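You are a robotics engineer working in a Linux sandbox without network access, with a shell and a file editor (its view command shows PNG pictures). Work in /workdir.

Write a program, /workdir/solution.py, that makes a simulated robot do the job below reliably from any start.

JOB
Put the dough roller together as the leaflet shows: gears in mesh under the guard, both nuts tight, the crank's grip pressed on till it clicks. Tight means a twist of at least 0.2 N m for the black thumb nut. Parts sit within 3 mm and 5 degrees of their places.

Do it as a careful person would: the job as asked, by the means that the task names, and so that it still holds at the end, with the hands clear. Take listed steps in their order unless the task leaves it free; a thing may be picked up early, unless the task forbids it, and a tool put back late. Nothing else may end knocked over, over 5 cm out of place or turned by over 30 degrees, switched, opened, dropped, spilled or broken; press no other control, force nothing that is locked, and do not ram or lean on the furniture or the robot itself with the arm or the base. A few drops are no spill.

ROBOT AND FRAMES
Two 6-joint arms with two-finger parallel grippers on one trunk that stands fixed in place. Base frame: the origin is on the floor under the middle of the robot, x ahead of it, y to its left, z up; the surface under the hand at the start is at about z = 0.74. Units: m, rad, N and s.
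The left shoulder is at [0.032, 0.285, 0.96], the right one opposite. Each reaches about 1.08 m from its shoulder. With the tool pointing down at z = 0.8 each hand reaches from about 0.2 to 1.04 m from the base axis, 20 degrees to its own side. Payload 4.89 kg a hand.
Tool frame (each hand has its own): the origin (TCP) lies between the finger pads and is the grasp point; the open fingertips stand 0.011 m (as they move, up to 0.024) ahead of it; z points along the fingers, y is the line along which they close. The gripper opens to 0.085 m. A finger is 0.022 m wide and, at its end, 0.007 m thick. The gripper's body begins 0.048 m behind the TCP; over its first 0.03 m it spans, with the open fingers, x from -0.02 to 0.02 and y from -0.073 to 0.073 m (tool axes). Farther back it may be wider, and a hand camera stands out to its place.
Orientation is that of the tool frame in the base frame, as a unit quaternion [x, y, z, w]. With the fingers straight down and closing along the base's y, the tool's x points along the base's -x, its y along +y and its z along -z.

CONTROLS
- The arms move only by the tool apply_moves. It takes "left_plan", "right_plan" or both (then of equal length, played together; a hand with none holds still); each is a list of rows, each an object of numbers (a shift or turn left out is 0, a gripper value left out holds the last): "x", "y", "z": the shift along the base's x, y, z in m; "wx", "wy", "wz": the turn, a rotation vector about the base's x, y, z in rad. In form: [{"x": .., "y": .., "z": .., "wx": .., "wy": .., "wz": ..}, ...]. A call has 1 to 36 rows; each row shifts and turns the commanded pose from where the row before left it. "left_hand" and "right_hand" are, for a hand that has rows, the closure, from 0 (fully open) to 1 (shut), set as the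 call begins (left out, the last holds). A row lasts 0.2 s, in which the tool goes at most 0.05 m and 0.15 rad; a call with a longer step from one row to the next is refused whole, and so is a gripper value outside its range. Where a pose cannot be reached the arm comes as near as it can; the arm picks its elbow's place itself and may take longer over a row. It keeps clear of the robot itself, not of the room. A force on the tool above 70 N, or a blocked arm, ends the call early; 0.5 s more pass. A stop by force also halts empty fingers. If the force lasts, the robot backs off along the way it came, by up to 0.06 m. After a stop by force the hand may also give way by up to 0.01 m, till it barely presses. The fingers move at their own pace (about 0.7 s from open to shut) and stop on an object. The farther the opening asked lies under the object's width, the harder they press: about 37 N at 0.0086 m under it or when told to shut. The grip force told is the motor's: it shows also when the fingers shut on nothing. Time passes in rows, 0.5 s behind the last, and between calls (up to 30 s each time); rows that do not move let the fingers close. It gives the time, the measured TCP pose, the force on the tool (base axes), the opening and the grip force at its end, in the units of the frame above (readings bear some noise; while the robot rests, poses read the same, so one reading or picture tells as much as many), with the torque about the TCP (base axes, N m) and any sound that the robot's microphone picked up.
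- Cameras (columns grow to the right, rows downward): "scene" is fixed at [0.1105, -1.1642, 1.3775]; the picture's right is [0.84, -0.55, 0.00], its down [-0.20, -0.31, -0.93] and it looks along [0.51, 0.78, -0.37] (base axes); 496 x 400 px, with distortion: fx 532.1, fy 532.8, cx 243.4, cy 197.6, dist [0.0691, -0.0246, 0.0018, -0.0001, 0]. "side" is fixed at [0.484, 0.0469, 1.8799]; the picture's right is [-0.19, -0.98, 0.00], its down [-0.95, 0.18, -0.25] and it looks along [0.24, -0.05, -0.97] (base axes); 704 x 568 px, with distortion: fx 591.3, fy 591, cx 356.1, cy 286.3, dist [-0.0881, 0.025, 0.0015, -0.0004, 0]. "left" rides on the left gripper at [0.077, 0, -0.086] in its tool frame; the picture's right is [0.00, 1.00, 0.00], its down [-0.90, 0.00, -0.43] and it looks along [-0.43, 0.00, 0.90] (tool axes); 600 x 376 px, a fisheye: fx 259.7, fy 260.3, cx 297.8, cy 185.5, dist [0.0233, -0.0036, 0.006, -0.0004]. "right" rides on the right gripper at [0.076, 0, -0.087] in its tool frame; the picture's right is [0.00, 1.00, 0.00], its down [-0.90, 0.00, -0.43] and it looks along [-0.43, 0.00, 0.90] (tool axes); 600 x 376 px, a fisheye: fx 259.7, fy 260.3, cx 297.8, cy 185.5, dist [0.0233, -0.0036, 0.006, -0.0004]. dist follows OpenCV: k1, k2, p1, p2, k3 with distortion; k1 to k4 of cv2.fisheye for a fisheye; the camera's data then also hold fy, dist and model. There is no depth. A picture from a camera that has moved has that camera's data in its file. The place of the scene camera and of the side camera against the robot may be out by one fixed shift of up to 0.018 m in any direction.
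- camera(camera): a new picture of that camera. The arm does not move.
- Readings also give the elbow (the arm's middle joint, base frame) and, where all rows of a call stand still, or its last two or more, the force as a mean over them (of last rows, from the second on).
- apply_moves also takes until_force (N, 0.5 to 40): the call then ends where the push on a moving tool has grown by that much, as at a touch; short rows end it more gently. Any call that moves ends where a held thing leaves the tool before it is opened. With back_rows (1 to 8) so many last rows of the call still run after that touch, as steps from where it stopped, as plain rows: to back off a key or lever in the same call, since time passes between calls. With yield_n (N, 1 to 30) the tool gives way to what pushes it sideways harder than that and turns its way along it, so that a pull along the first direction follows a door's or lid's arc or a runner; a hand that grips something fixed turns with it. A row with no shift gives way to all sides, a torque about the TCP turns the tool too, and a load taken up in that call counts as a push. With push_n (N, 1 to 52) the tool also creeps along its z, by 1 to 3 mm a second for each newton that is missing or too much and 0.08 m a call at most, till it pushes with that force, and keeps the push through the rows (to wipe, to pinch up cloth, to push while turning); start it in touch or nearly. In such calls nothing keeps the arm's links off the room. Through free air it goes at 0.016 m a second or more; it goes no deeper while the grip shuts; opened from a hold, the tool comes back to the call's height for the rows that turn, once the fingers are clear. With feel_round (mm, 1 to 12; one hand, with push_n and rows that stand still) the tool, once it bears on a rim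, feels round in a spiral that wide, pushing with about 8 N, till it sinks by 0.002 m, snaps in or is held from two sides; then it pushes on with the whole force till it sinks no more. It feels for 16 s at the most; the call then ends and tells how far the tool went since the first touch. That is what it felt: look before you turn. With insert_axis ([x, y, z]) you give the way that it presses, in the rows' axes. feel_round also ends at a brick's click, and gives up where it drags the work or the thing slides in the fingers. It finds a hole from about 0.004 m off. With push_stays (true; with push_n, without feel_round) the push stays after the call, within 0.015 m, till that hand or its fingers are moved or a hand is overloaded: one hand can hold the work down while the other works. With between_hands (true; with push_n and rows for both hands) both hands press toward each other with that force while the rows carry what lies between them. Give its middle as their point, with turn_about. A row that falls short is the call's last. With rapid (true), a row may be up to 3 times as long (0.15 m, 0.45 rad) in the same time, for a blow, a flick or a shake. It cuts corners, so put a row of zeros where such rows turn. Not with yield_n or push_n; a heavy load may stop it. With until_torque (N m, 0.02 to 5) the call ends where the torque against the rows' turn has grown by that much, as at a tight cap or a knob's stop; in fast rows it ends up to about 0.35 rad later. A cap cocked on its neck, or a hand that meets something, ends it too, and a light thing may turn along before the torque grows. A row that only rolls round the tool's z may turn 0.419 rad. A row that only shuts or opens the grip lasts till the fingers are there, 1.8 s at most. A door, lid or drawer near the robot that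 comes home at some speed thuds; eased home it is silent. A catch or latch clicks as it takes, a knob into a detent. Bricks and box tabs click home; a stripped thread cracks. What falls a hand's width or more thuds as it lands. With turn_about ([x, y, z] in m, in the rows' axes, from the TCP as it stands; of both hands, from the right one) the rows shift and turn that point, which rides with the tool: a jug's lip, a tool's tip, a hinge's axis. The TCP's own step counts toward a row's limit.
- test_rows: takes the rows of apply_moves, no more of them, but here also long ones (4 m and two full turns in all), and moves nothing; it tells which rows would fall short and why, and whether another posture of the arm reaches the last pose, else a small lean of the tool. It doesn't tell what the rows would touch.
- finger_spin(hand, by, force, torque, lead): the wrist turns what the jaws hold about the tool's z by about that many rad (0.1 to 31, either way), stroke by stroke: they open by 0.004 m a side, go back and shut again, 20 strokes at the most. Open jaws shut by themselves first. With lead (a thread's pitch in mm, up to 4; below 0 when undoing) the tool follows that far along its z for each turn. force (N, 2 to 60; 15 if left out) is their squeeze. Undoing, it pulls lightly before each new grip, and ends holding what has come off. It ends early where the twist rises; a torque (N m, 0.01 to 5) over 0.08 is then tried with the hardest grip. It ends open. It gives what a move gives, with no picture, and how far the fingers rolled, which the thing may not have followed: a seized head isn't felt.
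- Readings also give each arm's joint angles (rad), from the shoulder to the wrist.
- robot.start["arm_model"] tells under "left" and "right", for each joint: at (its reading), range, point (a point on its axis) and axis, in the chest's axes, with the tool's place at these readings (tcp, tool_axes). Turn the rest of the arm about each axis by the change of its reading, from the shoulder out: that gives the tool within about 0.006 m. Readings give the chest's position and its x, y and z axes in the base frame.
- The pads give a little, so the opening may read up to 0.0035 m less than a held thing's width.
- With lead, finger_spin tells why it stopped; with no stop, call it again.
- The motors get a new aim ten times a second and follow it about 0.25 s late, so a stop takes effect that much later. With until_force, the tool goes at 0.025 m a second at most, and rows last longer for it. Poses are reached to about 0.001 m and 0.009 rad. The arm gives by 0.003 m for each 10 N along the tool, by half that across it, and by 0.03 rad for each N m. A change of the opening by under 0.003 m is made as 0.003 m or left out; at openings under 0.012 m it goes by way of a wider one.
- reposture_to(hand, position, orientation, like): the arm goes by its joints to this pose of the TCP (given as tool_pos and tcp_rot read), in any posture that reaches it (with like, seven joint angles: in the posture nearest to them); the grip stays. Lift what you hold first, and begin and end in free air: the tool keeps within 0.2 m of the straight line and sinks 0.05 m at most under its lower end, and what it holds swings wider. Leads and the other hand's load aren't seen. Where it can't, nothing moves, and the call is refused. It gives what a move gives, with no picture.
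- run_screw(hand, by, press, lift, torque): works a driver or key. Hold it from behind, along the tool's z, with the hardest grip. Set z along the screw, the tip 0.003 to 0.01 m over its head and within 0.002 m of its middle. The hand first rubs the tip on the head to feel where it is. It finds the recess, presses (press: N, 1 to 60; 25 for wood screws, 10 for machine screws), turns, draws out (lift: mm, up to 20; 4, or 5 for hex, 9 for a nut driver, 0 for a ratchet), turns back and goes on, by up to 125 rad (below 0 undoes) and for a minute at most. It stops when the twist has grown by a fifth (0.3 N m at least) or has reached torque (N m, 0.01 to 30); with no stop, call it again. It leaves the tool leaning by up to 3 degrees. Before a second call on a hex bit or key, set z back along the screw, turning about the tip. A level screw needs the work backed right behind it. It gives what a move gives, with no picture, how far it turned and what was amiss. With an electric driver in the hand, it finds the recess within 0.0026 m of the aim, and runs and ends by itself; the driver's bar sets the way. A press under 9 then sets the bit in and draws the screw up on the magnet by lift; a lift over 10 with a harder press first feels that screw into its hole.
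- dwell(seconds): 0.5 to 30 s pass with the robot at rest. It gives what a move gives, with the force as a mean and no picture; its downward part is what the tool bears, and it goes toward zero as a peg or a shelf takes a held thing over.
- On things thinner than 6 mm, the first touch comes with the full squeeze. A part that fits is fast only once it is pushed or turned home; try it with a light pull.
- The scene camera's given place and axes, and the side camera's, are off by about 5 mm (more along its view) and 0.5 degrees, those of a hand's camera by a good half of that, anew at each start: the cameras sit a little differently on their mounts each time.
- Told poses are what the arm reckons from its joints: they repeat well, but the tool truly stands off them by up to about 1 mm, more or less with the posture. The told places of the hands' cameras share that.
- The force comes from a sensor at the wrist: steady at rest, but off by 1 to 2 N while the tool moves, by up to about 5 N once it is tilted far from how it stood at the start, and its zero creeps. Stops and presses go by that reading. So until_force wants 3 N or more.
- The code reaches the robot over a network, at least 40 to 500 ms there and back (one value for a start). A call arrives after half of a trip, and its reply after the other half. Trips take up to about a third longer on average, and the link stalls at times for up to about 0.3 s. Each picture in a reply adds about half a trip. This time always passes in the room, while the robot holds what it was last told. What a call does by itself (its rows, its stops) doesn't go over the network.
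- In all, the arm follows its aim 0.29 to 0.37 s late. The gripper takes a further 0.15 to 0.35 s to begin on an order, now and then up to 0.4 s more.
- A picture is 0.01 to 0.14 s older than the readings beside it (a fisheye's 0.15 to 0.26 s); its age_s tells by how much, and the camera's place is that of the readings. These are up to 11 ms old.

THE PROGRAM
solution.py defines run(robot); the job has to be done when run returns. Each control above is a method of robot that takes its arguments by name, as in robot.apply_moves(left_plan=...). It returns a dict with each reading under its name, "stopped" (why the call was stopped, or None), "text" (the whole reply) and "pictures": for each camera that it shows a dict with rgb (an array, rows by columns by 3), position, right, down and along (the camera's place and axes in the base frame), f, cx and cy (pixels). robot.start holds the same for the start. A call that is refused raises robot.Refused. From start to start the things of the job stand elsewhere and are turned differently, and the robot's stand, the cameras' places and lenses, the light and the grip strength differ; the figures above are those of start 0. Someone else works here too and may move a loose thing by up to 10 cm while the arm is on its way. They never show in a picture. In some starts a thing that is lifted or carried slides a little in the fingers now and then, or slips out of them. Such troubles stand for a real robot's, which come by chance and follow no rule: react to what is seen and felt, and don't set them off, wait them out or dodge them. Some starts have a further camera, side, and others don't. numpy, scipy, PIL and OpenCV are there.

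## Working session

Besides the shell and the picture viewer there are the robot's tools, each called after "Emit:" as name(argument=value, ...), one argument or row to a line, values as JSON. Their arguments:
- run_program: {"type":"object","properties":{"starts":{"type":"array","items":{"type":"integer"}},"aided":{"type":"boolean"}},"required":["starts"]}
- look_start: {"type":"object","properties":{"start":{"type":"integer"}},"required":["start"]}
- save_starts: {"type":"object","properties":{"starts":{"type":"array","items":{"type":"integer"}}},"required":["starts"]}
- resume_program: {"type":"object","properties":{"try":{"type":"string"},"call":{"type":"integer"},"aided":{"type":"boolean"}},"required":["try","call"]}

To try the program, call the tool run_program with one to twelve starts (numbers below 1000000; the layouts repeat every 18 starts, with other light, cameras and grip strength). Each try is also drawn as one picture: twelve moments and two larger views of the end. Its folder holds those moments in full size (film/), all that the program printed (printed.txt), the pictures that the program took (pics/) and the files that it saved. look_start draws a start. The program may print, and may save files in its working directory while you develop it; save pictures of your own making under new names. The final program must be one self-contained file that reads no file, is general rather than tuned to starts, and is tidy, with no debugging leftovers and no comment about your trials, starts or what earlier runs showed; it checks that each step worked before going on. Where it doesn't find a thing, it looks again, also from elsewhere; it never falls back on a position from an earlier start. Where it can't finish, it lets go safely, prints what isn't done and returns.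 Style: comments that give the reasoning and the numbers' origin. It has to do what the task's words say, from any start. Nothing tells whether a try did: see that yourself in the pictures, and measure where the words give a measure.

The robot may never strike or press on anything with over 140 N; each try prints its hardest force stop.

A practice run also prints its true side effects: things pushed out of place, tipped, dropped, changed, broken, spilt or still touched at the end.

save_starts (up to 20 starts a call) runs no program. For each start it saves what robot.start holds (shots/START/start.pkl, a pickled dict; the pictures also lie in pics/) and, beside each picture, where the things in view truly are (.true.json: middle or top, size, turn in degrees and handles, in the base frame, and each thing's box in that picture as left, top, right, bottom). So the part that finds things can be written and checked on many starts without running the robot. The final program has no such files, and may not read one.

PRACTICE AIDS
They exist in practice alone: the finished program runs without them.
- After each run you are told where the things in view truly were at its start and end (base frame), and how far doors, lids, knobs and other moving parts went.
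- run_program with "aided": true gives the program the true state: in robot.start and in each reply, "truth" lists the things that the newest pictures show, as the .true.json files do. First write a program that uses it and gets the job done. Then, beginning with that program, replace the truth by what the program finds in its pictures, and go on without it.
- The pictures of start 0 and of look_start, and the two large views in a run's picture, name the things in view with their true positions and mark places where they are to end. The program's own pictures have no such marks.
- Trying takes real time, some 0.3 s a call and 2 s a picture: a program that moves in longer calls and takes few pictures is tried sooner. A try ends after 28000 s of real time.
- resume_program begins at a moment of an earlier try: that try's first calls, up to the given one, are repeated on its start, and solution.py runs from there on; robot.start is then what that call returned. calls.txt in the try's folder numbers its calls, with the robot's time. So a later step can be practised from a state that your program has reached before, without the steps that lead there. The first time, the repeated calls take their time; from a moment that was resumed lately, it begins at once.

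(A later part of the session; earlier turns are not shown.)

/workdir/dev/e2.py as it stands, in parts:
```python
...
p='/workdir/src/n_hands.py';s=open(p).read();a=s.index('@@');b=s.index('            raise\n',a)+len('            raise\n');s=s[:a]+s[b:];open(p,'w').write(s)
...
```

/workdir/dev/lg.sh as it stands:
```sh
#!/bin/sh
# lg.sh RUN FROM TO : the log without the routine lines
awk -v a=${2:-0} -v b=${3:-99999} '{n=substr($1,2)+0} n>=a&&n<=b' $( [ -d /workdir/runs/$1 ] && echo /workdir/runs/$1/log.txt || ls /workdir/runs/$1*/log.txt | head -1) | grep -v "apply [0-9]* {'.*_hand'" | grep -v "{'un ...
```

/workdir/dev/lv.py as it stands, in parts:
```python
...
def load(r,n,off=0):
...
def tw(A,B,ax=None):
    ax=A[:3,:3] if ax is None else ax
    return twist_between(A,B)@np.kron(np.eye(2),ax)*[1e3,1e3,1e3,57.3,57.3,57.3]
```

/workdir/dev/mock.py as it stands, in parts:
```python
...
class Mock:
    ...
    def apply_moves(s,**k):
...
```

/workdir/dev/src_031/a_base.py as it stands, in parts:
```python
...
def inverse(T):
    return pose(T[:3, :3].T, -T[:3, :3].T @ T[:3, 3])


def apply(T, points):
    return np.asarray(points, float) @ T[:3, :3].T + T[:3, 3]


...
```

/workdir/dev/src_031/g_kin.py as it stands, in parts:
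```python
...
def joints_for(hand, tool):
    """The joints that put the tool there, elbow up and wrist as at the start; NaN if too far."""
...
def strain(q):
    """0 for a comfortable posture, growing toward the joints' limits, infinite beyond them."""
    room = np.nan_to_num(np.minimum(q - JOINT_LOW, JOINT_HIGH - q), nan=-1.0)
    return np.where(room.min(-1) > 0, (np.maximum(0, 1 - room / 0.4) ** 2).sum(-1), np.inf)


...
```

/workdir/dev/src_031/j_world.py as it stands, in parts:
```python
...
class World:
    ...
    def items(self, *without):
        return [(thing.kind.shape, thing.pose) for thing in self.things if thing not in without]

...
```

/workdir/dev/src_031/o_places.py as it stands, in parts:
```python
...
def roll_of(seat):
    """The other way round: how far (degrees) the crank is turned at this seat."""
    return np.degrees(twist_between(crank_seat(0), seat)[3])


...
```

```bash
cd /workdir; cat dev/lv.py dev/t9.py; cat > dev/t14.py <<'E'
from lv import *
import pickle
for n in (603,608,615):
    hand, tool, op, st = pickle.load(open(f'../runs/031_start75/v_{n}.pkl','rb'))
    q = joints_for(hand, tool)
    print(n, hand, tool[:3,3], tool[:3,2], q, strain(q))
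    print('   aim', [ (h, joints_for(h, T), T[:3,3]) for h,T in st['aim'].items()])
st = pickle.load(open('../runs/031_start75/s_628.pkl','rb'))
print([ (h, joints_for(h, T)) for h,T in st['aim'].items()])
print(st['things'][0][1])
E
cd dev; python3 t14.py; ls ../runs/031_start75/pics | tail -5; ls ../runs/031_start75/film; cat ../runs/031_start75/printed.txt
```

```text
exec(open('/workdir/dev/core.py').read())
import sys,os
from PIL import Image
K=Kinds();KN={k.name:k for k in vars(K).values() if isinstance(k,Kind)}
def rundir(r): return glob.glob(f'/workdir/runs/{r}')[0] if glob.glob(f'/workdir/runs/{r}') else glob.glob(f'/workdir/runs/{r}*')[0]
def load(r,n,off=0):
    d=rundir(r);hand,tool,op,st=pickle.load(open(f'{d}/v_{n:03d}.pkl','rb'))
    vs=sorted(int(f.split('_')[-1][:-4]) for f in glob.glob(d+'/v_*.pkl'));ps=sorted((f for f in glob.glob(d+'/pics/*t.json') if '/000_' not in f and 'true' not in f),key=lambda f:int(f.split('/')[-1].split('_')[0]))
    f=ps[len(ps)-len(vs)+vs.index(n)];p=json.load(open(f));p['rgb']=np.array(Image.open(f[:-4]+'png').convert('RGB'))
    v=View(hand,p,st['mounts'],tool,op);v.tag=str(n);v.n=n
    W=World.__new__(World);W.kinds=K;W.things=[];W.unseen=[];W.bounds=st['bounds']
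    for nm,T,seat,f in st['things']:
        t=Thing(KN[nm],T);t.seat=seat;W.things.append(t)
    v.known=W.items();v.load=st['loads'][hand] and (W.things[st['loads'][hand][0]],st['loads'][hand][1])
    return v,W

def raw(r,*ns,cols=3):
    ims=[]
    for n in ns:
        im=np.ascontiguousarray(load(r,n)[0].rgb[...,::-1]);cv2.putText(im,str(n),(5,18),0,.6,(0,255,255),2);ims.append(im)
    sheet(ims,min(cols,len(ims)))
def tw(A,B,ax=None):
    ax=A[:3,:3] if ax is None else ax
    return twist_between(A,B)@np.kron(np.eye(2),ax)*[1e3,1e3,1e3,57.3,57.3,57.3]
exec(open('/workdir/dev/lv.py').read())
import types,time
def L(*a): print(*a)
def eyes_for(run,n):
    v,W=load(run,n); E=Eyes.__new__(Eyes); E.world=W;E.kinds=K
    E.mover=types.SimpleNamespace(loads={v.name:v.load},gripper=lambda h:(gripper_shape(v.opening),v.tool))
    return v,W,E
def side(E,v,run,n):
    s,_=load(run,n); W=E.world;frame=W.frame
    others=W.items(frame)+[E.mover.gripper(v.name)]
    T=fit(frame.kind.shape,frame.pose,[s],others,(2,2,2,.15,.15,.3),(4,3,2,1,.7)); s.slack=inverse(s.camera)@frame.pose@inverse(T)@s.camera; return s
if __name__=='__main__':
    run,n=sys.argv[1],int(sys.argv[2]); v,W,E=eyes_for(run,n); E.locate_frame(v)
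    vs=[v]; t=time.time(); q,T,b=E._fit_held(v.name,vs); print(q,b,time.time()-t)
    ims=[overlay(v,[(v.load[0].kind.shape,T)],span=.08,N=420)]
    if len(sys.argv)>3:
        vs.append(side(E,v,run,int(sys.argv[3]))); q,T,b=E._fit_held(v.name,vs); print(q,b)
        ims+=[overlay(x,[(v.load[0].kind.shape,T)],span=.08,N=420) for x in vs]
    sheet(ims,len(ims))
603 right [ 0.69 -0.13  0.83] [-0.  0. -1.] [ 0.24  0.65  1.52  2.17  1.57 -1.1 ] 0.0
   aim [('left', array([-1.14, -0.48,  1.78,  1.3 ,  1.57, -1.14]), array([0.3 , 0.62, 1.2 ])), ('right', array([ 0.24,  0.64,  1.53,  2.17,  1.57, -1.1 ]), array([ 0.69, -0.13,  0.84]))]
608 left [ 0.69 -0.1   0.83] [ 0.13  0.24 -0.96] [0.6  0.98 0.94 1.89 1.85 1.94] 0.0
   aim [('left', array([0.6 , 0.98, 0.94, 1.89, 1.85, 1.95]), array([ 0.69, -0.1 ,  0.83])), ('right', array([-1.14, -0.48,  1.78,  1.3 ,  1.57, -1.14]), array([ 0.3 , -0.62,  1.2 ]))]
615 left [ 0.7  -0.09  0.8 ] [-0.25  0.33 -0.91] [0.56  nan  nan  nan 1.72 1.87] inf
   aim [('left', array([0.54,  nan,  nan,  nan, 1.68, 1.83]), array([ 0.72, -0.1 ,  0.82])), ('right', array([-1.14, -0.48,  1.78,  1.3 ,  1.57, -1.14]), array([ 0.3 , -0.62,  1.2 ]))]
[('left', array([-1.14, -0.48,  1.78,  1.3 ,  1.57, -1.14])), ('right', array([-1.14, -0.48,  1.78,  1.3 ,  1.57, -1.14]))]
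[[ 0.24 -0.97 -0.    0.73]
 [ 0.97  0.24  0.    0.06]
 [-0.   -0.    1.    0.74]
 [ 0.    0.    0.    1.  ]]
665_right.png
670_left.json
670_left.png
677_left.json
677_left.png
00_0s.png
01_75s.png
02_124s.png
03_207s.png
04_326s.png
05_519s.png
06_720s.png
07_1052s.png
08_1233s.png
09_1569s.png
10_1893s.png
11_2312s.png
Stopped: the arm fell short of a pose. Not done: the last look at the whole.
calls 628 setbacks ['the bronze block is not where it was', 'the arm fell short of a pose']
```

```bash
cd /workdir; cat > dev/t14.py <<'E'
from lv import *
import pickle
np.set_printoptions(precision=3,suppress=True)
R={}
for n in (603,608,615):
    hand, tool, op, st = pickle.load(open(f'../runs/031_start75/v_{n}.pkl','rb'))
    R[n]=(tool,st['aim'][hand],st)
    F=st['things'][0][1]
    print(n, 'tool', apply(inverse(F),tool[:3,3])*1e3, tool[:3,2]@F[:3,:3], 'aim', apply(inverse(F),st['aim'][hand][:3,3])*1e3, st['aim'][hand][:3,2]@F[:3,:3])
    print([ (t[0], t[2][:3,3]*1e3, roll_of(t[2])) for t in st['things'] if 'crank' in t[0]], [roll_of(p[1]) for p in st['places'][-2:]])
print(tw(R[608][1],R[615][1],F[:3,:3]))
print(tw(R[615][1],R[615][0],F[:3,:3]))
E
cd dev; python3 t14.py; cat ../src/o_*; grep -n "def roll_of" -A12 ../src/*.py
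```

```text
603 tool [-188.647   -6.386   94.658] [ 0.004  0.001 -1.   ] aim [-189.784   -4.598   95.98 ] [ 0.  0. -1.]
[('crank grip', array([-105.887,   -5.046,   30.087]), np.float64(25.548646749646437)), ('crank', array([-95. ,  -0. ,  98.1]), np.float64(-4.045343553311872))] [np.float64(-4.0453435533118745), np.float64(-4.0453435533118745)]
608 tool [-158.3     -1.525   88.061] [ 0.265 -0.072 -0.962] aim [-157.999   -1.677   88.073] [ 0.265 -0.069 -0.962]
[('crank grip', array([-104.029,   -6.048,   30.461]), np.float64(25.957357018491503)), ('crank', array([-95. ,  -0. ,  98.1]), np.float64(-4.9761125326437385))] [np.float64(-4.976112532643739), np.float64(-4.976112532643739)]
615 tool [-150.585   -4.31    62.112] [ 0.263  0.319 -0.91 ] aim [-158.108  -29.74    79.703] [ 0.267  0.495 -0.827]
[('crank grip', array([-103.586,    8.827,   34.78 ]), np.float64(19.630097486746095)), ('crank', array([-95. ,  -0. ,  98.1]), np.float64(-2.430091159553913e-19))] [np.float64(0.0), np.float64(0.0)]
[  0.237 -28.044  -8.367  34.968  -0.16    0.199]
[  7.522  25.43  -17.591 -11.458   0.39   -0.303]


# ---------------------------------------------------------------------------------------------
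# The leaflet's steps
# ---------------------------------------------------------------------------------------------

def offset(x=0.0, y=0.0, z=0.0, roll=0.0):
    """A twist in the frame's axes from a shift (mm) and a roll (degrees) about the rollers' direction."""
    return np.array([x * MM, y * MM, z * MM, np.radians(roll), 0, 0])


# What to try where a part is blocked. The chamfers catch about 1 mm, and the socket about 3 degrees.
BESIDE = [offset(0.9 * x, 0.9 * y) for x, y in ((1, 0), (-1, 0), (0, 1), (0, -1), (2, 0), (-2, 0), (0, 2), (0, -2))]
BESIDE_END_ON = [offset(0, twist[1] / MM, twist[0] / MM) for twist in BESIDE]
ROLLED = [offset(roll=3.5 * k * s) for k in range(1, 9) for s in (1, -1)]


class Place:
    """Where a part goes and how it gets there, in the frame's axes."""

    def __init__(self, name, kind, seat, way, watch=(0, 0, 0), tries=BESIDE, rest=0):
        """way holds the shifts (mm) from the seat at which the part is lined up by sight; the last is
        some 4 mm short of its first touch. watch is the side from which the camera sees the fit best.
        rest is how much of the way (mm) may be left when a light push no longer moves the part."""
        self.name, self.kind, self.seat, self.watch = name, kind, seat, np.array(watch)
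        self.way, self.tries, self.rest = np.array(way) * MM, itertools.cycle(tries), rest * MM
        self.out = unit(self.way[-1])
        self.thing = None

    @property
    def filled(self):
        return self.thing is not None and self.thing.seat is not None

    def engaged(self, frame, within=np.inf):
        """Whether the part is somewhere on the last stretch of its way in, and within so much of its end."""
        if self.thing is None:
            return False
        off, stretch = self.offset(frame), min(self.way[-1] @ self.out, within)
        return np.linalg.norm(np.cross(off, self.out)) < 0.008 and abs(off @ self.out) < stretch

    def offset(self, frame):
        """The shift of the part's middle from where it belongs."""
        return apply(inverse(frame), self.thing.middle) - apply(self.seat, self.kind.shape.middle)

    def likely_seats(self, like):
        """Where the part may be once it is let go: at its seat, in the turn nearest to like, or short of it."""
        seat = self.kind.nearest_turn(self.seat, like)
        return [moved(seat, up * self.out) for up in np.arange(0, self.way[-1] @ self.out, 3 * MM)]

    def liking(self, frame, tools):
        return 0.5 * (1 - tools[..., :3, 0] @ frame[:3, :3] @ self.watch)

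    def stop(self, frame, items):
        askew = np.where(self.kind.spans < self.kind.widths, np.inf, 0)
        return Stop(self.kind, frame @ self.seat, items, self.way @ frame[:3, :3].T,
                    lambda tools: self.liking(frame, tools) + askew)


class NutPlace(Place):
    def liking(self, frame, tools):
        """The wrist spins a nut about the tool's own axis, so that has to be the stud's."""
        return np.where(tools[..., 2, 2] < -0.999, 0.0, np.inf)


class GripPlace(Place):
    def likely_seats(self, like):
        """A push on the grip may also turn the crank by some degrees."""
        seats = super().likely_seats(like)
        return [round_drive(by) @ seat for by in (0, -3, 3, -6, 6) for seat in seats]


DRIVE_SEAT = at(0, 0, DRIVE_AXIS)
GRIP_ON_CRANK = at(CRANK_THROW, 0, CRANK_THICKNESS)
# Half of the 30 degrees from tooth to tooth: a gap of the top gear faces a tooth of the lower one.
HALF_PITCH = 15


def crank_seat(roll):
    """The crank on its hexagon, with its socket toward the frame, turned so far from hanging straight down."""
    return DRIVE_SEAT @ turn(EX, roll) @ at(HUB_FACE, 0, 0) @ pose(axes_from(-EX, -EY))


def roll_of(seat):
    """The other way round: how far (degrees) the crank is turned at this seat."""
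    return np.degrees(twist_between(crank_seat(0), seat)[3])


def round_drive(degrees):
    """A turn round the drive roller's axis."""
    return DRIVE_SEAT @ turn(EX, degrees) @ inverse(DRIVE_SEAT)


def leaflet_places(kinds):
    """The leaflet's steps 2 to 11 in their order. The ways follow from the measured sizes."""
    def above(*heights):
        return [(0, 0, height) for height in heights]

    ends = ((1, "at the gears' end"), (-1, "at the crank's end"))
    return [
        Place("drive roller", kinds.drive, DRIVE_SEAT, above(115, 17), watch=EX),
        *(Place(f"bronze block {end}", kinds.bronze, at(s * POST_X, 0, BRONZE_FOOT), above(95, 65.5))
          for s, end in ends),
        Place("top roller", kinds.top, at(0, 0, TOP_AXIS) @ turn(EX, HALF_PITCH), above(80, 28), watch=EX,
              tries=ROLLED[4:6] + BESIDE),
        *(Place(f"keeper {end}", kinds.keeper, at(s * POST_X, 0, KEEPER_FOOT), above(60, 29.5)) for s, end in ends),
        # The guard comes in sideways over its socket, round the gears.
        Place("guard", kinds.guard, at(107.3, 0, GUARD_FOOT), [(40, 0, 25), (0, 0, 18)], watch=EX),
        # Straight over its place, the plate would hide the whole frame from the camera.
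        Place("top plate", kinds.plate, at(0, 0, PLATE_FOOT), [(0, 60, 50), (0, 0, 24)]),
        # A nut that has found its stud sinks over half of its 12 mm before the thread begins.
        # One that stays higher stands on the stud's tip, and would fall off as the fingers open.
        *(NutPlace(f"thumb nut {end}", kinds.nut, at(s * POST_X, -s * STUD_Y, NUT_FOOT), above(42, 16), rest=5.5)
          for s, end in ends),
        *(Place("dough table", kinds.table, at(0, s * 60, TABLE_FOOT), [(0, s * 25, 39), (0, 0, 18)], watch=s * EY)
          for s in (1, -1)),
        Place("crank", kinds.crank, crank_seat(0), [(-50, 0, 0), (-24, 0, 0)],
              tries=ROLLED[:4] + BESIDE_END_ON[:4] + ROLLED[4:]),
        GripPlace("crank's grip", kinds.grip, crank_seat(0) @ GRIP_ON_CRANK, [(-55, 0, 0), (-35, 0, 0)],
                  tries=BESIDE_END_ON, rest=15),
    ]


# On the grip's end, with the fingers' leading edge (11 mm from their middle) just under its axis.
PUSH = Touch([turn(EX, side) @ at(-Touch.SHORT, 0, -3) @ turn(EY, -lean) @ at(-11, 0, 0) @ DOWN @ turn(EZ, roll)
              for side in range(-45, 46, 15) for lean in range(0, 61, 10) for roll in (0, 180)])


# On the top plate between the nuts, and on the base's free corners at the gears' end.
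HOLD_SPOTS = (-30, 0, PLATE_FOOT + 8), (40, 0, PLATE_FOOT + 8), (112, 70, BASE_TOP), (112, -70, BASE_TOP)
HOLD_DOWN = Touch([at(x, y, z + Touch.SHORT + 11 * np.sin(np.radians(lean))) @ turn(EZ, side) @ turn(EY, lean)
                   @ DOWN @ turn(EZ, roll) for x, y, z in HOLD_SPOTS
                   for lean in (0, 12, 24) for side in range(0, 360 if lean else 1, 45) for roll in range(0, 360, 45)])

# The fingertips come to the grip's end along its axis, over this length.
PUSH_RUN = 0.012


def pressing_stop(frame, grip, items):
    return Stop(PUSH, pose(frame[:3, :3], apply(grip, GRIP_LENGTH * MM * EZ)), items, [-PUSH_RUN * frame[:3, 0]])
../src/o_places.py:83:def roll_of(seat):
../src/o_places.py-84-    """The other way round: how far (degrees) the crank is turned at this seat."""
../src/o_places.py-85-    return np.degrees(twist_between(crank_seat(0), seat)[3])
../src/o_places.py-86-
../src/o_places.py-87-
../src/o_places.py-88-def round_drive(degrees):
../src/o_places.py-89-    """A turn round the drive roller's axis."""
../src/o_places.py-90-    return DRIVE_SEAT @ turn(EX, degrees) @ inverse(DRIVE_SEAT)
../src/o_places.py-91-
../src/o_places.py-92-
../src/o_places.py-93-def leaflet_places(kinds):
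../src/o_places.py-94-    """The leaflet's steps 2 to 11 in their order. The ways follow from the measured sizes."""
../src/o_places.py-95-    def above(*heights):
```

```bash
cd /workdir; cat src/j_*; grep -l "grab .* crank grip" runs/03*/log.txt | while read f; do echo $f; grep -E "grab .* crank grip|crank roll" $f | tail -7 | tr '\n' ';' | cut -c1-420; echo; done
```

```text
# ---------------------------------------------------------------------------------------------
# What is where
# ---------------------------------------------------------------------------------------------

class Thing:
    def __init__(self, kind, T, quality=1.0, lead=0.0):
        """quality and lead are what refine() made of the views that showed it."""
        self.kind, self.pose, self.quality, self.lead = kind, T, quality, lead
        # Its pose in the frame's axes, once it has been fitted.
        self.seat = None
        # Whether it has fallen, and so may lie askew.
        self.fallen = False

    @property
    def middle(self):
        return apply(self.pose, self.kind.shape.middle)


class World:
    """The things on the table, as last seen."""

    # Where things are looked for, from (x, y) to (x, y): a little more than the arms can reach.
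    AREA = (0.15, -0.8), (1.25, 0.85)

    def __init__(self):
        self.kinds, self.things = Kinds(), []
        # Until the leaflet, the tallest thing, is found, it may be anywhere beyond the shoulders.
        self.unseen = [(Shape([box(290, 1300, -1000, 1000, 0, 275)], step=500), shift(z=FLOOR))]
        # The lines (normal and offset) round that part of the table on which things were seen to stand.
        self.bounds = None

    def all(self, kind):
        return [thing for thing in self.things if thing.kind is kind]

    @property
    def frame(self):
        return self.all(self.kinds.frame)[0]

    @property
    def fitted(self):
        return [thing for thing in self.things if thing.seat is not None]

    @property
    def loose(self):
        return [thing for thing in self.things if thing.seat is None and thing.kind not in self.kinds.fixtures]

    def items(self, *without):
        return [(thing.kind.shape, thing.pose) for thing in self.things if thing not in without]

    def move(self, thing, T):
        """Notes a new pose; the frame takes along what is fitted to it."""
        thing.pose = T
        if thing.kind is self.kinds.frame:
            for part in self.fitted:
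                part.pose = T @ part.seat
        elif thing.seat is not None:
            thing.seat = inverse(self.frame.pose) @ T

    def mark_bounds(self):
        corners = np.concatenate([apply(T, shape.corners) for shape, T in self.items()])
        self.bounds = ConvexHull(corners[:, :2]).equations

    def inland(self, points):
        """How far points lie within the bounds."""
        return -(points[..., :2] @ self.bounds[:, :2].T + self.bounds[:, 2]).max(-1)

    def off_frame(self, point):
        """The level distance of a point from the frame's base."""
        middle, half = self.frame.kind.shape.boxes[0]
        return np.linalg.norm(np.maximum(np.abs(apply(inverse(self.frame.pose), point) - middle) - half, 0)[:2])

    def ground(self, points, without):
        """The height over the table of the frame's base or the board that lies at each point, else 0."""
        heights = np.zeros(len(points))
        for thing in self.things:
            if thing.kind in (self.kinds.frame, self.kinds.rack, self.kinds.board) and thing not in without:
                middle, half = thing.kind.shape.boxes[0]
                heights[(np.abs(apply(inverse(thing.pose), points) - middle) < half)[:, :2].all(1)] = 2 * half[2]
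        return heights

    def dropped(self, thing):
        """The pose at which a thing would first meet something if it sank straight down."""
        points, others = apply(thing.pose, thing.kind.spheres[:, :3]), self.items(thing)
        for down in np.arange(2 * MM, 1, 2 * MM):
            # Fits are tight, so a graze does not count.
            if sunk(points - down * EZ, others) > 1.5 * MM:
                break
        return moved(thing.pose, (2 * MM - down) * EZ)

    def search(self, kind, overhead, rests, count, without=(), hints=(), fallen=False):
        """Things of this kind that are not yet known, as the views show them, the best first."""
        others, off = self.items(*without), 12 if kind.shape.radius > 0.2 else 8
        lifts, tilts = [0], [np.zeros(3)]
        if fallen:
            # What has fallen may lie or lean on the flat things, or have stayed up on the machine.
            lifts += [0.012, 0.024] + [kind.footing(T) - FLOOR - sag for T in hints for sag in (0, 0.02)
                                       if kind.footing(T) > FLOOR + 0.05]
            tilts += [min(0.45, 0.014 / kind.shape.radius) * axis for axis in (EX, -EX, EY, -EY)]

        def supported(points, rest):
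            return points + EZ * self.ground(points, without)[:, None] * (kind.footing(rest) < MM)

        def free(points):
            gaps = [shape.distance(apply(inverse(T), points)) for shape, T in others]
            return np.min(gaps + [np.ones(len(points))], 0) > 0.3 * np.ptp(kind.shape.corners, axis=0).min()

        proposals = []
        for lift in lifts:
            found = [(score, pose(T[:3, :3], supported(T[None, :3, 3], rest)[0])) for rest in shift(z=lift) @ rests
                     for score, T in overhead.proposals(kind, rest, count, lambda at: free(supported(at, rest)))]
            proposals += sorted(found, key=lambda proposal: -proposal[0])[:count // 2 if lift else count]
        proposals += [(proposals[0][0] if proposals else 1.0, T) for T in hints]
        ranked, middle = [], shift(*kind.shape.middle)
        for score, T in proposals:
            views = best_views(kind, T, overhead.views, others, 5)
            for tilt in tilts if views else ():
                start = twisted(T @ middle, np.r_[0, 0, 0, tilt]) @ inverse(middle)
                thing = Thing(kind, *refine(kind, start, views, others, off, rests, 6 if fallen else 0.15))
                # What is nearly hidden would be borne out by any one edge.
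                thing.quality *= ramp(max(view.share_shown(kind.shape, thing.pose, others) for view in views), 0.2, 0.4)
                ranked.append((thing.quality * np.sqrt(score), thing))
        # A fit may end on a better find, or on a part of the same look that is known already.
        rollers = self.kinds.drive, self.kinds.top
        things, twins = [], [thing for thing in self.things if thing not in without
                             and thing.kind in (rollers if kind in rollers else (kind,))]
        for _, thing in sorted(ranked, key=lambda pair: -pair[0]):
            if all(np.linalg.norm(thing.middle - other.middle) > 0.02 for other in things + twins):
                things.append(thing)
        return things
runs/030_start67/log.txt
[537]   crank roll 1.1;[544]   crank roll 1.7;[567]   crank roll 2.2;[567]  grab left crank grip lean16 w22.9 play9 [ 8.69  0.   35.67];[574]   crank roll 0;[577]   crank roll -0.6;[584]   crank roll -0.8;

runs/030_start68/log.txt
[599]   crank roll -3.2;[599]  grab left crank grip lean16 w22.9 play9 [ 8.69  0.   35.67];[605]   crank roll 0;[608]   crank roll 2.3;[608]  grab left crank grip lean15 w22.9 play9 [ 8.69  0.   35.67];[614]   crank roll 0;[617]   crank roll -2.1;

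runs/030_start70/log.txt
[529]   crank roll 1.4;[536]   crank roll 1.1;[559]   crank roll -3.7;[559]  grab left crank grip lean15 w22.9 play9 [ 8.69  0.   35.67];[566]   crank roll 0;[569]   crank roll 1.5;[581]   crank roll 1.1;

runs/030_start71/log.txt
[608]  grab right crank grip lean16 w22.9 play9 [ 8.69  0.   35.67];[615]   crank roll 0;[618]   crank roll -2.8;[618]  grab right crank grip lean15 w22.9 play9 [ 8.69  0.   35.67];[624]   crank roll 0;[627]   crank roll 0.7;[636]   crank roll 1.0;

runs/030_start72/log.txt
[602]   crank roll -4.2;[605]   crank roll -4.3;[605]  grab left crank grip lean16 w22.9 play9 [ 8.69  0.   35.67];[612]   crank roll 0;[615]   crank roll -0.1;[618]   crank roll 0.1;[624]   crank roll -0.5;

runs/030_start73/log.txt
[517]   crank roll -4.8;[542]   crank roll -3.9;[542]  grab left crank grip lean16 w22.9 play9 [ 8.69  0.   35.67];[549]   crank roll 0;[552]   crank roll 1.6;[555]   crank roll 1.6;[561]   crank roll 2.2;

runs/030_start74/log.txt
[657]   crank roll 0;[660]   crank roll 1.9;[660]  grab right crank grip lean15 w22.9 play9 [ 8.69  0.   35.67];[666]   crank roll 0;[669]   crank roll -1.9;[672]   crank roll -2.0;[678]   crank roll -2.2;

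runs/030_start77/log.txt
[576]   crank roll 2.5;[579]   crank roll 2.1;[579]  grab left crank grip lean15 w22.9 play9 [ 8.69  0.   35.67];[586]   crank roll 0;[589]   crank roll -1.2;[592]   crank roll -1.7;[598]   crank roll -1.7;

runs/030_start84/log.txt
[537]  grab left crank grip lean4 w22.9 play9 [ 6.  0. 38.];[548]   crank roll 0.5;[551]   crank roll 0.5;[556]   crank roll 0.5;[564]   crank roll 0.3;[588]   crank roll -0.6;[595]   crank roll -0.5;

runs/031_start75/log.txt
[569]   crank roll -4.5;[578]   crank roll -4.0;[603]   crank roll -5.0;[603]  grab left crank grip lean16 w22.9 play9 [ 8.69  0.   35.67];[612]   crank roll 0;[615]   crank roll 7.8;[615]  grab left crank grip lean17 w22.9 play9 [ 8.69  0.   35.67];

runs/031_start76/log.txt
[674]  grab left crank grip lean21 w22.9 play9 [ 8.69  0.   35.67];[684]   crank roll 0;[687]   crank roll 1.8;[687]  grab left crank grip lean21 w22.9 play9 [ 8.69  0.   35.67];[693]   crank roll 0;[696]   crank roll 1.2;[703]   crank roll 2.0;

runs/031_start78/log.txt
[589]   crank roll 0;[592]   crank roll -3.7;[597]   crank roll -3.8;[597]  grab left crank grip lean15 w22.9 play9 [ 8.69  0.   35.67];[605]   crank roll 0;[608]   crank roll 0.1;[615]   crank roll 0.3;

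runs/031_start79/log.txt
[606]   crank roll 0;[609]   crank roll 4.3;[613]   crank roll 3.7;[613]  grab left crank grip lean16 w22.9 play9 [ 8.69  0.   35.67];[620]   crank roll 0;[623]   crank roll -0.7;[627]   crank roll -1.1;

runs/031_start81/log.txt
[562]  grab right crank grip lean15 w22.9 play9 [ 8.69  0.   35.67];[568]   crank roll 0;[571]   crank roll -3.3;[571]  grab right crank grip lean15 w22.9 play9 [ 8.69  0.   35.67];[577]   crank roll 0;[580]   crank roll -3.5;[587]   crank roll -3.0;

runs/031_start82/log.txt
[629]  grab left crank grip lean16 w22.9 play9 [ 8.69  0.   35.67];[636]   crank roll 0;[639]   crank roll -1.9;[639]  grab left crank grip lean15 w22.9 play9 [ 8.69  0.   35.67];[645]   crank roll 0;[648]   crank roll -1.0;[655]   crank roll -1.3;

runs/031_start83/log.txt
[528]  grab left crank grip lean16 w22.9 play9 [ 8.69  0.   35.67];[534]   crank roll 0;[537]   crank roll -3.8;[537]  grab left crank grip lean16 w22.9 play9 [ 8.69  0.   35.67];[543]   crank roll 0;[546]   crank roll -2.6;[553]   crank roll -2.6;

runs/031_start87/log.txt
[520]  grab left crank grip lean16 w22.9 play9 [ 8.69  0.   35.67];[526]   crank roll 0;[529]   crank roll -2.9;[529]  grab left crank grip lean16 w22.9 play9 [ 8.69  0.   35.67];[535]   crank roll 0;[538]   crank roll 0.6;[545]   crank roll 0.3;

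runs/031_start88/log.txt
[585]  grab left crank grip lean15 w22.9 play9 [ 8.69  0.   35.67];[591]   crank roll 0;[594]   crank roll -2.4;[594]  grab left crank grip lean16 w22.9 play9 [ 8.69  0.   35.67];[600]   crank roll 0;[603]   crank roll -2.4;[611]   crank roll -2.3;
```

```bash
cd /workdir; ls runs/031_start81 | grep -v -E "^(o_|v_|s_)"; ls runs/031_start81/film; cat dev/stat.py | head -40; for r in 81 83 88 76; do echo == $r; dev/lg.sh 031_start$r 0 99999 200 | awk '/STEP do crank.s grip/{f=1} f' | grep -E "fitted crank|crank roll|grab|STEP" | tail -14; done
```

```text
calls.txt
film
film.png
log.txt
pics
printed.txt
solution.py
00_0s.png
01_51s.png
02_120s.png
03_183s.png
04_303s.png
05_467s.png
06_644s.png
07_981s.png
08_1193s.png
09_1463s.png
10_1808s.png
11_2049s.png
import re,glob,sys,numpy as np,collections
np.set_printoptions(precision=2,suppress=True,linewidth=170)
F=collections.defaultdict(list);E=collections.defaultdict(list)
for f in sorted(sum((glob.glob(f'/workdir/runs/{p}*/log.txt') for p in sys.argv[1:]),[])):
    step=None
    for l in open(f):
        m=re.search(r'STEP (do|review)(.*?) t=',l)
        if m: step=m.group(2).strip() or 'review'
        m=re.search(r'fitted (.*?) q([\d.]+) \[(.*?)\] \[(.*?)\]',l)
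        if m and float(m.group(2))>.7: F[m.group(1)].append(np.r_[np.array(m.group(3).split(),float),np.array(m.group(4).split(),float)])
        m=re.search(r'enter \[.*?\] (\S+)',l)
        if m: E[step].append(float(m.group(1)))
for k,v in F.items():
    v=np.array(v);print(f'{k:14s}',len(v),'med',np.median(v,0),'p5',np.percentile(v,5,0)[:3],'p95',np.percentile(v,95,0)[:3])
for k,v in E.items(): print(f'{k:34s}',len(v),np.percentile(v,[0,10,50,75,90]))
== 81
[562] fitted crank grip q0.99 [ 0.17 -4.22 0.25] [-2.99 -0.15 -0.05] seat [-103.83 -4.22 30.35]
[562] crank roll -3.5
[562] grab right crank grip lean15 w22.9 play9 [ 8.69 0. 35.67]
[568] crank roll 0
[571] fitted crank grip q0.97 [-1.05 -3.93 0.94] [-3.01 0.24 -0.21] seat [-105.05 -3.93 31.04]
[571] crank roll -3.3
[571] grab right crank grip lean15 w22.9 play9 [ 8.69 0. 35.67]
[577] crank roll 0
[580] fitted crank grip q0.97 [ 0.23 -4.24 0.32] [-2.99 -0.26 -0.11] seat [-103.77 -4.24 30.42]
[580] crank roll -3.5
[580] STEP review t=2021.3 cpu128
[587] fitted crank q0.90 [0.04 1.06 0.03] [-2.12 -0.3 -0.15] seat [-94.96 1.06 98.13]
[587] fitted crank grip q0.99 [-0.15 0.61 -0.21] [-0. 0.02 0.04] seat [-104.15 -3.59 30.02]
[587] crank roll -3.0
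== 83
[528] fitted crank grip q0.99 [-0.28 -4.41 0.26] [-3.01 -0.44 0.18] seat [-104.28 -4.41 30.36]
[528] crank roll -3.8
[528] grab left crank grip lean16 w22.9 play9 [ 8.69 0. 35.67]
[534] crank roll 0
[537] fitted crank grip q0.99 [-0.96 -4.46 0.15] [-3.04 -0.56 0.19] seat [-104.96 -4.46 30.25]
[537] crank roll -3.8
[537] grab left crank grip lean16 w22.9 play9 [ 8.69 0. 35.67]
[543] crank roll 0
[546] fitted crank grip q0.96 [-1.46 -3.11 -0.17] [-2.99 -0.71 0.02] seat [-105.46 -3.11 29.93]
[546] crank roll -2.6
[546] STEP review t=1809.8 cpu113
[553] fitted crank q1.05 [-1.82 0.24 0.1 ] [-0.16 -0.9 0.14] seat [-96.82 0.24 98.2 ]
[553] fitted crank grip q1.13 [-1.35 0. -0.13] [-0. -0.05 -0.06] seat [-105.35 -3.1 30.04]
[553] crank roll -2.6
== 88
[585] grab left crank grip lean15 w22.9 play9 [ 8.69 0. 35.67]
[591] crank roll 0
[594] fitted crank grip q0.95 [-1.16 -2.85 -0.13] [-0. -0.53 -0.07] seat [-105.16 -2.85 29.97]
[594] crank roll -2.4
[594] grab left crank grip lean16 w22.9 play9 [ 8.69 0. 35.67]
[600] crank roll 0
[603] fitted crank grip q0.96 [-1.46 -2.9 -0.36] [-0.01 -0.52 -0.11] seat [-105.46 -2.9 29.74]
[603] crank roll -2.4
[603] STEP review t=2207.8 cpu196
[611] fitted crank q0.00 [0. 0. 0.] [0. 0. 0.] seat [-95. 0. 98.1]
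[611] fitted crank q0.96 [-1.79 0.47 0.12] [-0.54 -0.86 0.19] seat [-96.79 0.47 98.22]
[611] fitted crank grip q0.00 [-18. 0.03 0. ] [ 0. 0. -0.01] seat [-122. -2.78 30.16]
[611] fitted crank grip q0.76 [-0.13 0.06 -0.06] [-0. 0. -0.02] seat [-104.13 -2.75 30.1 ]
[611] crank roll -2.3
== 76
[674] grab left crank grip lean21 w22.9 play9 [ 8.69 0. 35.67]
[684] crank roll 0
[687] fitted crank grip q0.91 [-0.17 2.43 -0.42] [0. 0.01 0.51] seat [-104.17 2.43 29.68]
[687] crank roll 1.8
[687] grab left crank grip lean21 w22.9 play9 [ 8.69 0. 35.67]
[693] crank roll 0
[696] fitted crank grip q0.93 [-0.21 1.66 -0.53] [ 0.01 -0.03 0.54] seat [-104.21 1.66 29.57]
[696] crank roll 1.2
[696] STEP review t=2465.1 cpu184
[703] fitted crank q0.36 [-0.17 -0.12 -0.01] [ 0.79 -0.05 0.03] seat [-95.17 -0.12 98.09]
[703] fitted crank q0.00 [0. 0. 0.] [0. 0. 0.] seat [-95. 0. 98.1]
[703] fitted crank q0.58 [ 0.43 0.82 -0.59] [-1.05 0.23 0.03] seat [-94.57 0.82 97.51]
[703] fitted crank grip q1.13 [-0.07 1.03 -0.18] [-0.01 0.01 -0. ] seat [-104.07 2.41 29.94]
[703] crank roll 2.0
```

```bash
cd /workdir; cat > solution.py <<'E'
import numpy as np
def run(robot):
    def show(t, r):
        print(t, r['right_tool_pos'], r['right_tcp_rot'], r['right_joint angles'], r['stopped'], '|', [x for x in r['text'].split('\n') if x[:4] not in ('left', 'righ', 'ches', 'cloc')], [k for k in r if k[:4] not in ('left','righ')])
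    show('start', robot.start)
    x0 = robot.start['right_tool_pos'][0]
    show('a', robot.apply_moves(right_plan=[{'x': (0.85 - x0) / 8}] * 8 + [{}] * 2))
    for k in range(5):
        show('out', robot.apply_moves(right_plan=[{'x': 0.01}] * 3 + [{}] * 2))
    show('rest', robot.apply_moves(right_plan=[{}] * 3))
    show('back', robot.apply_moves(right_plan=[{'x': -0.03}] * 10 + [{}] * 2))
    show('out', robot.apply_moves(right_plan=[{'x': 0.04}] * 10 + [{'x': -0.04}] * 10 + [{}] * 2))
E
dev/lg.sh 031_start80 70 200 200; python3 - <<'E'
import pickle,numpy as np
np.set_printoptions(precision=3,suppress=True)
st=pickle.load(open('/workdir/runs/031_start80/s_161.pkl','rb'))
for t in st['things']: print(t[0], t[1][:3,3], np.degrees(np.arctan2(t[1][1,0],t[1][0,0])).round())
E
```

```text
[96] measure keeper [93, 96] False q0.00 lead0 [0. 0. 0.] [0. 0. 0.]
[161] END t=516.5 cpu36 []
frame [0.437 0.084 0.74 ] 179.0
leaflet [0.694 0.452 0.74 ] -4.0
guard [ 0.709 -0.102  0.74 ] 122.0
top plate [ 0.416 -0.136  0.756] 90.0
top roller [0.521 0.386 0.769] -111.0
top roller [0.588 0.361 0.769] -110.0
dough table [0.685 0.084 0.74 ] -117.0
dough table [ 0.545 -0.215  0.74 ] -102.0
bronze block [ 0.283 -0.104  0.74 ] 97.0
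bronze block [ 0.654 -0.36   0.74 ] 78.0
crank grip [0.434 0.427 0.749] -103.0
thumb nut [0.273 0.355 0.74 ] -75.0
thumb nut [0.334 0.52  0.74 ] -150.0
keeper [ 0.462 -0.413  0.74 ] 75.0
crank [0.393 0.301 0.74 ] -85.0
```

Emit:
run_program(
  starts=[0],
  aided=true,
)

```text
start 0: the program ran to its end; ended at 17 s after 9 calls; force stops 0; side effects: none; picture: runs/032_start0/film.png
truly, at the start (base frame, m): blue roller frame middle [0.799, 0.034, 0.833], turned -1.0 degrees; long drive roller middle [0.77, 0.283, 0.769], turned 64.0 degrees; short top roller middle [0.842, 0.27, 0.769], turned 67.0 degrees; top plate middle [0.711, -0.354, 0.76], turned -95.0 degrees; red gear guard middle [0.906, -0.511, 0.813], turned -80.0 degrees; bronze bearing block middle [0.593, -0.309, 0.758], turned -124.0 degrees; black keeper block middle [0.605, -0.22, 0.753], turned 166.0 degrees; white dough table middle [0.859, -0.218, 0.798], turned -93.0 degrees; bronze bearing block middle [0.683, -0.113, 0.758], turned -99.0 degrees; black keeper block middle [0.881, -0.387, 0.753], turned -50.0 degrees; white dough table middle [1.008, -0.308, 0.798], turned 37.0 degrees; roller crank middle [0.581, 0.243, 0.76], turned 114.0 degrees; black thumb nut middle [0.915, 0.297, 0.747], turned -135.0 degrees; black thumb nut middle [0.66, 0.212, 0.747], turned -103.0 degrees; walnut crank grip middle [0.619, 0.106, 0.751], turned 172.0 degrees; beech parts board middle [0.707, -0.399, 0.754], turned -95.0 degrees
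truly, at the end (base frame, m): blue roller frame middle [0.799, 0.034, 0.833], turned -1.0 degrees; long drive roller middle [0.77, 0.283, 0.769], turned 64.0 degrees; short top roller middle [0.842, 0.27, 0.769], turned 67.0 degrees; top plate middle [0.711, -0.354, 0.76], turned -95.0 degrees; red gear guard middle [0.906, -0.511, 0.813], turned -80.0 degrees; bronze bearing block middle [0.593, -0.309, 0.758], turned -124.0 degrees; black keeper block middle [0.605, -0.22, 0.753], turned 166.0 degrees; white dough table middle [0.859, -0.218, 0.798], turned -93.0 degrees; bronze bearing block middle [0.683, -0.113, 0.758], turned -99.0 degrees; black keeper block middle [0.881, -0.387, 0.753], turned -50.0 degrees; white dough table middle [1.008, -0.308, 0.798], turned 37.0 degrees; roller crank middle [0.581, 0.243, 0.76], turned 114.0 degrees; black thumb nut middle [0.915, 0.297, 0.747], turned -135.0 degrees; black thumb nut middle [0.66, 0.212, 0.747], turned -103.0 degrees; walnut crank grip middle [0.619, 0.106, 0.751], turned 172.0 degrees; beech parts board middle [0.707, -0.399, 0.754], turned -95.0 degrees
start [0.6835, -0.4196, 1.0763] [0.001, 1.0, 0.0, 0.0] [-0.216, 0.286, 0.0, 1.41, 1.696, 1.571, -0.215] None | [] ['stopped', 'text', 'clock', 'chest position', 'chest axes', 'truth', 'pictures', 'arm_model']
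a [0.8493, -0.4191, 1.0761] [0.001, 1.0, 0.0, -0.001] [-0.169, 0.747, 0.0, 0.703, 1.45, 1.571, -0.169] None | [] ['stopped', 'text', 'clock', 'chest position', 'chest axes', 'truth', 'pictures']
out [0.8798, -0.4194, 1.0761] [0.001, 1.0, 0.0, -0.001] [-0.164, 0.876, 0.0, 0.475, 1.349, 1.571, -0.162] None | [] ['stopped', 'text', 'clock', 'chest position', 'chest axes', 'truth', 'pictures']
out [0.906, -0.4188, 1.0755] [0.001, 1.0, -0.001, 0.002] [-0.157, 1.1, 0.0, 0.038, 1.141, 1.571, -0.157] None | [] ['stopped', 'text', 'clock', 'chest position', 'chest axes', 'truth', 'pictures']
out [0.9072, -0.4192, 1.0752] [0.001, 1.0, -0.001, 0.003] [-0.159, 1.11, 0.0, 0.021, 1.136, 1.571, -0.157] None | [] ['stopped', 'text', 'clock', 'chest position', 'chest axes', 'truth', 'pictures']
out [0.9087, -0.4196, 1.0742] [0.001, 1.0, -0.001, 0.005] [-0.159, 1.112, 0.0, 0.019, 1.141, 1.571, -0.157] None | [] ['stopped', 'text', 'clock', 'chest position', 'chest axes', 'truth', 'pictures']
out [0.91, -0.4195, 1.0742] [0.001, 1.0, -0.001, 0.007] [-0.159, 1.112, 0.0, 0.019, 1.147, 1.569, -0.157] None | [] ['stopped', 'text', 'clock', 'chest position', 'chest axes', 'truth', 'pictures']
rest [0.9099, -0.4195, 1.0742] [0.001, 1.0, -0.001, 0.007] [-0.159, 1.112, 0.0, 0.019, 1.147, 1.569, -0.157] None | [] ['stopped', 'text', 'clock', 'chest position', 'chest axes', 'truth', 'pictures']
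back [0.6101, -0.4195, 1.0737] [0.001, 1.0, -0.001, 0.006] [-0.246, 0.105, 0.0, 1.641, 1.758, 1.569, -0.244] None | [] ['stopped', 'text', 'clock', 'chest position', 'chest axes', 'truth', 'pictures']
out [0.9116, -0.4191, 1.0731] [0.001, 1.0, -0.002, 0.009] [-0.157, 1.115, 0.0, 0.019, 1.152, 1.571, -0.155] None | [] ['stopped', 'text', 'clock', 'chest position', 'chest axes', 'truth', 'pictures']
```

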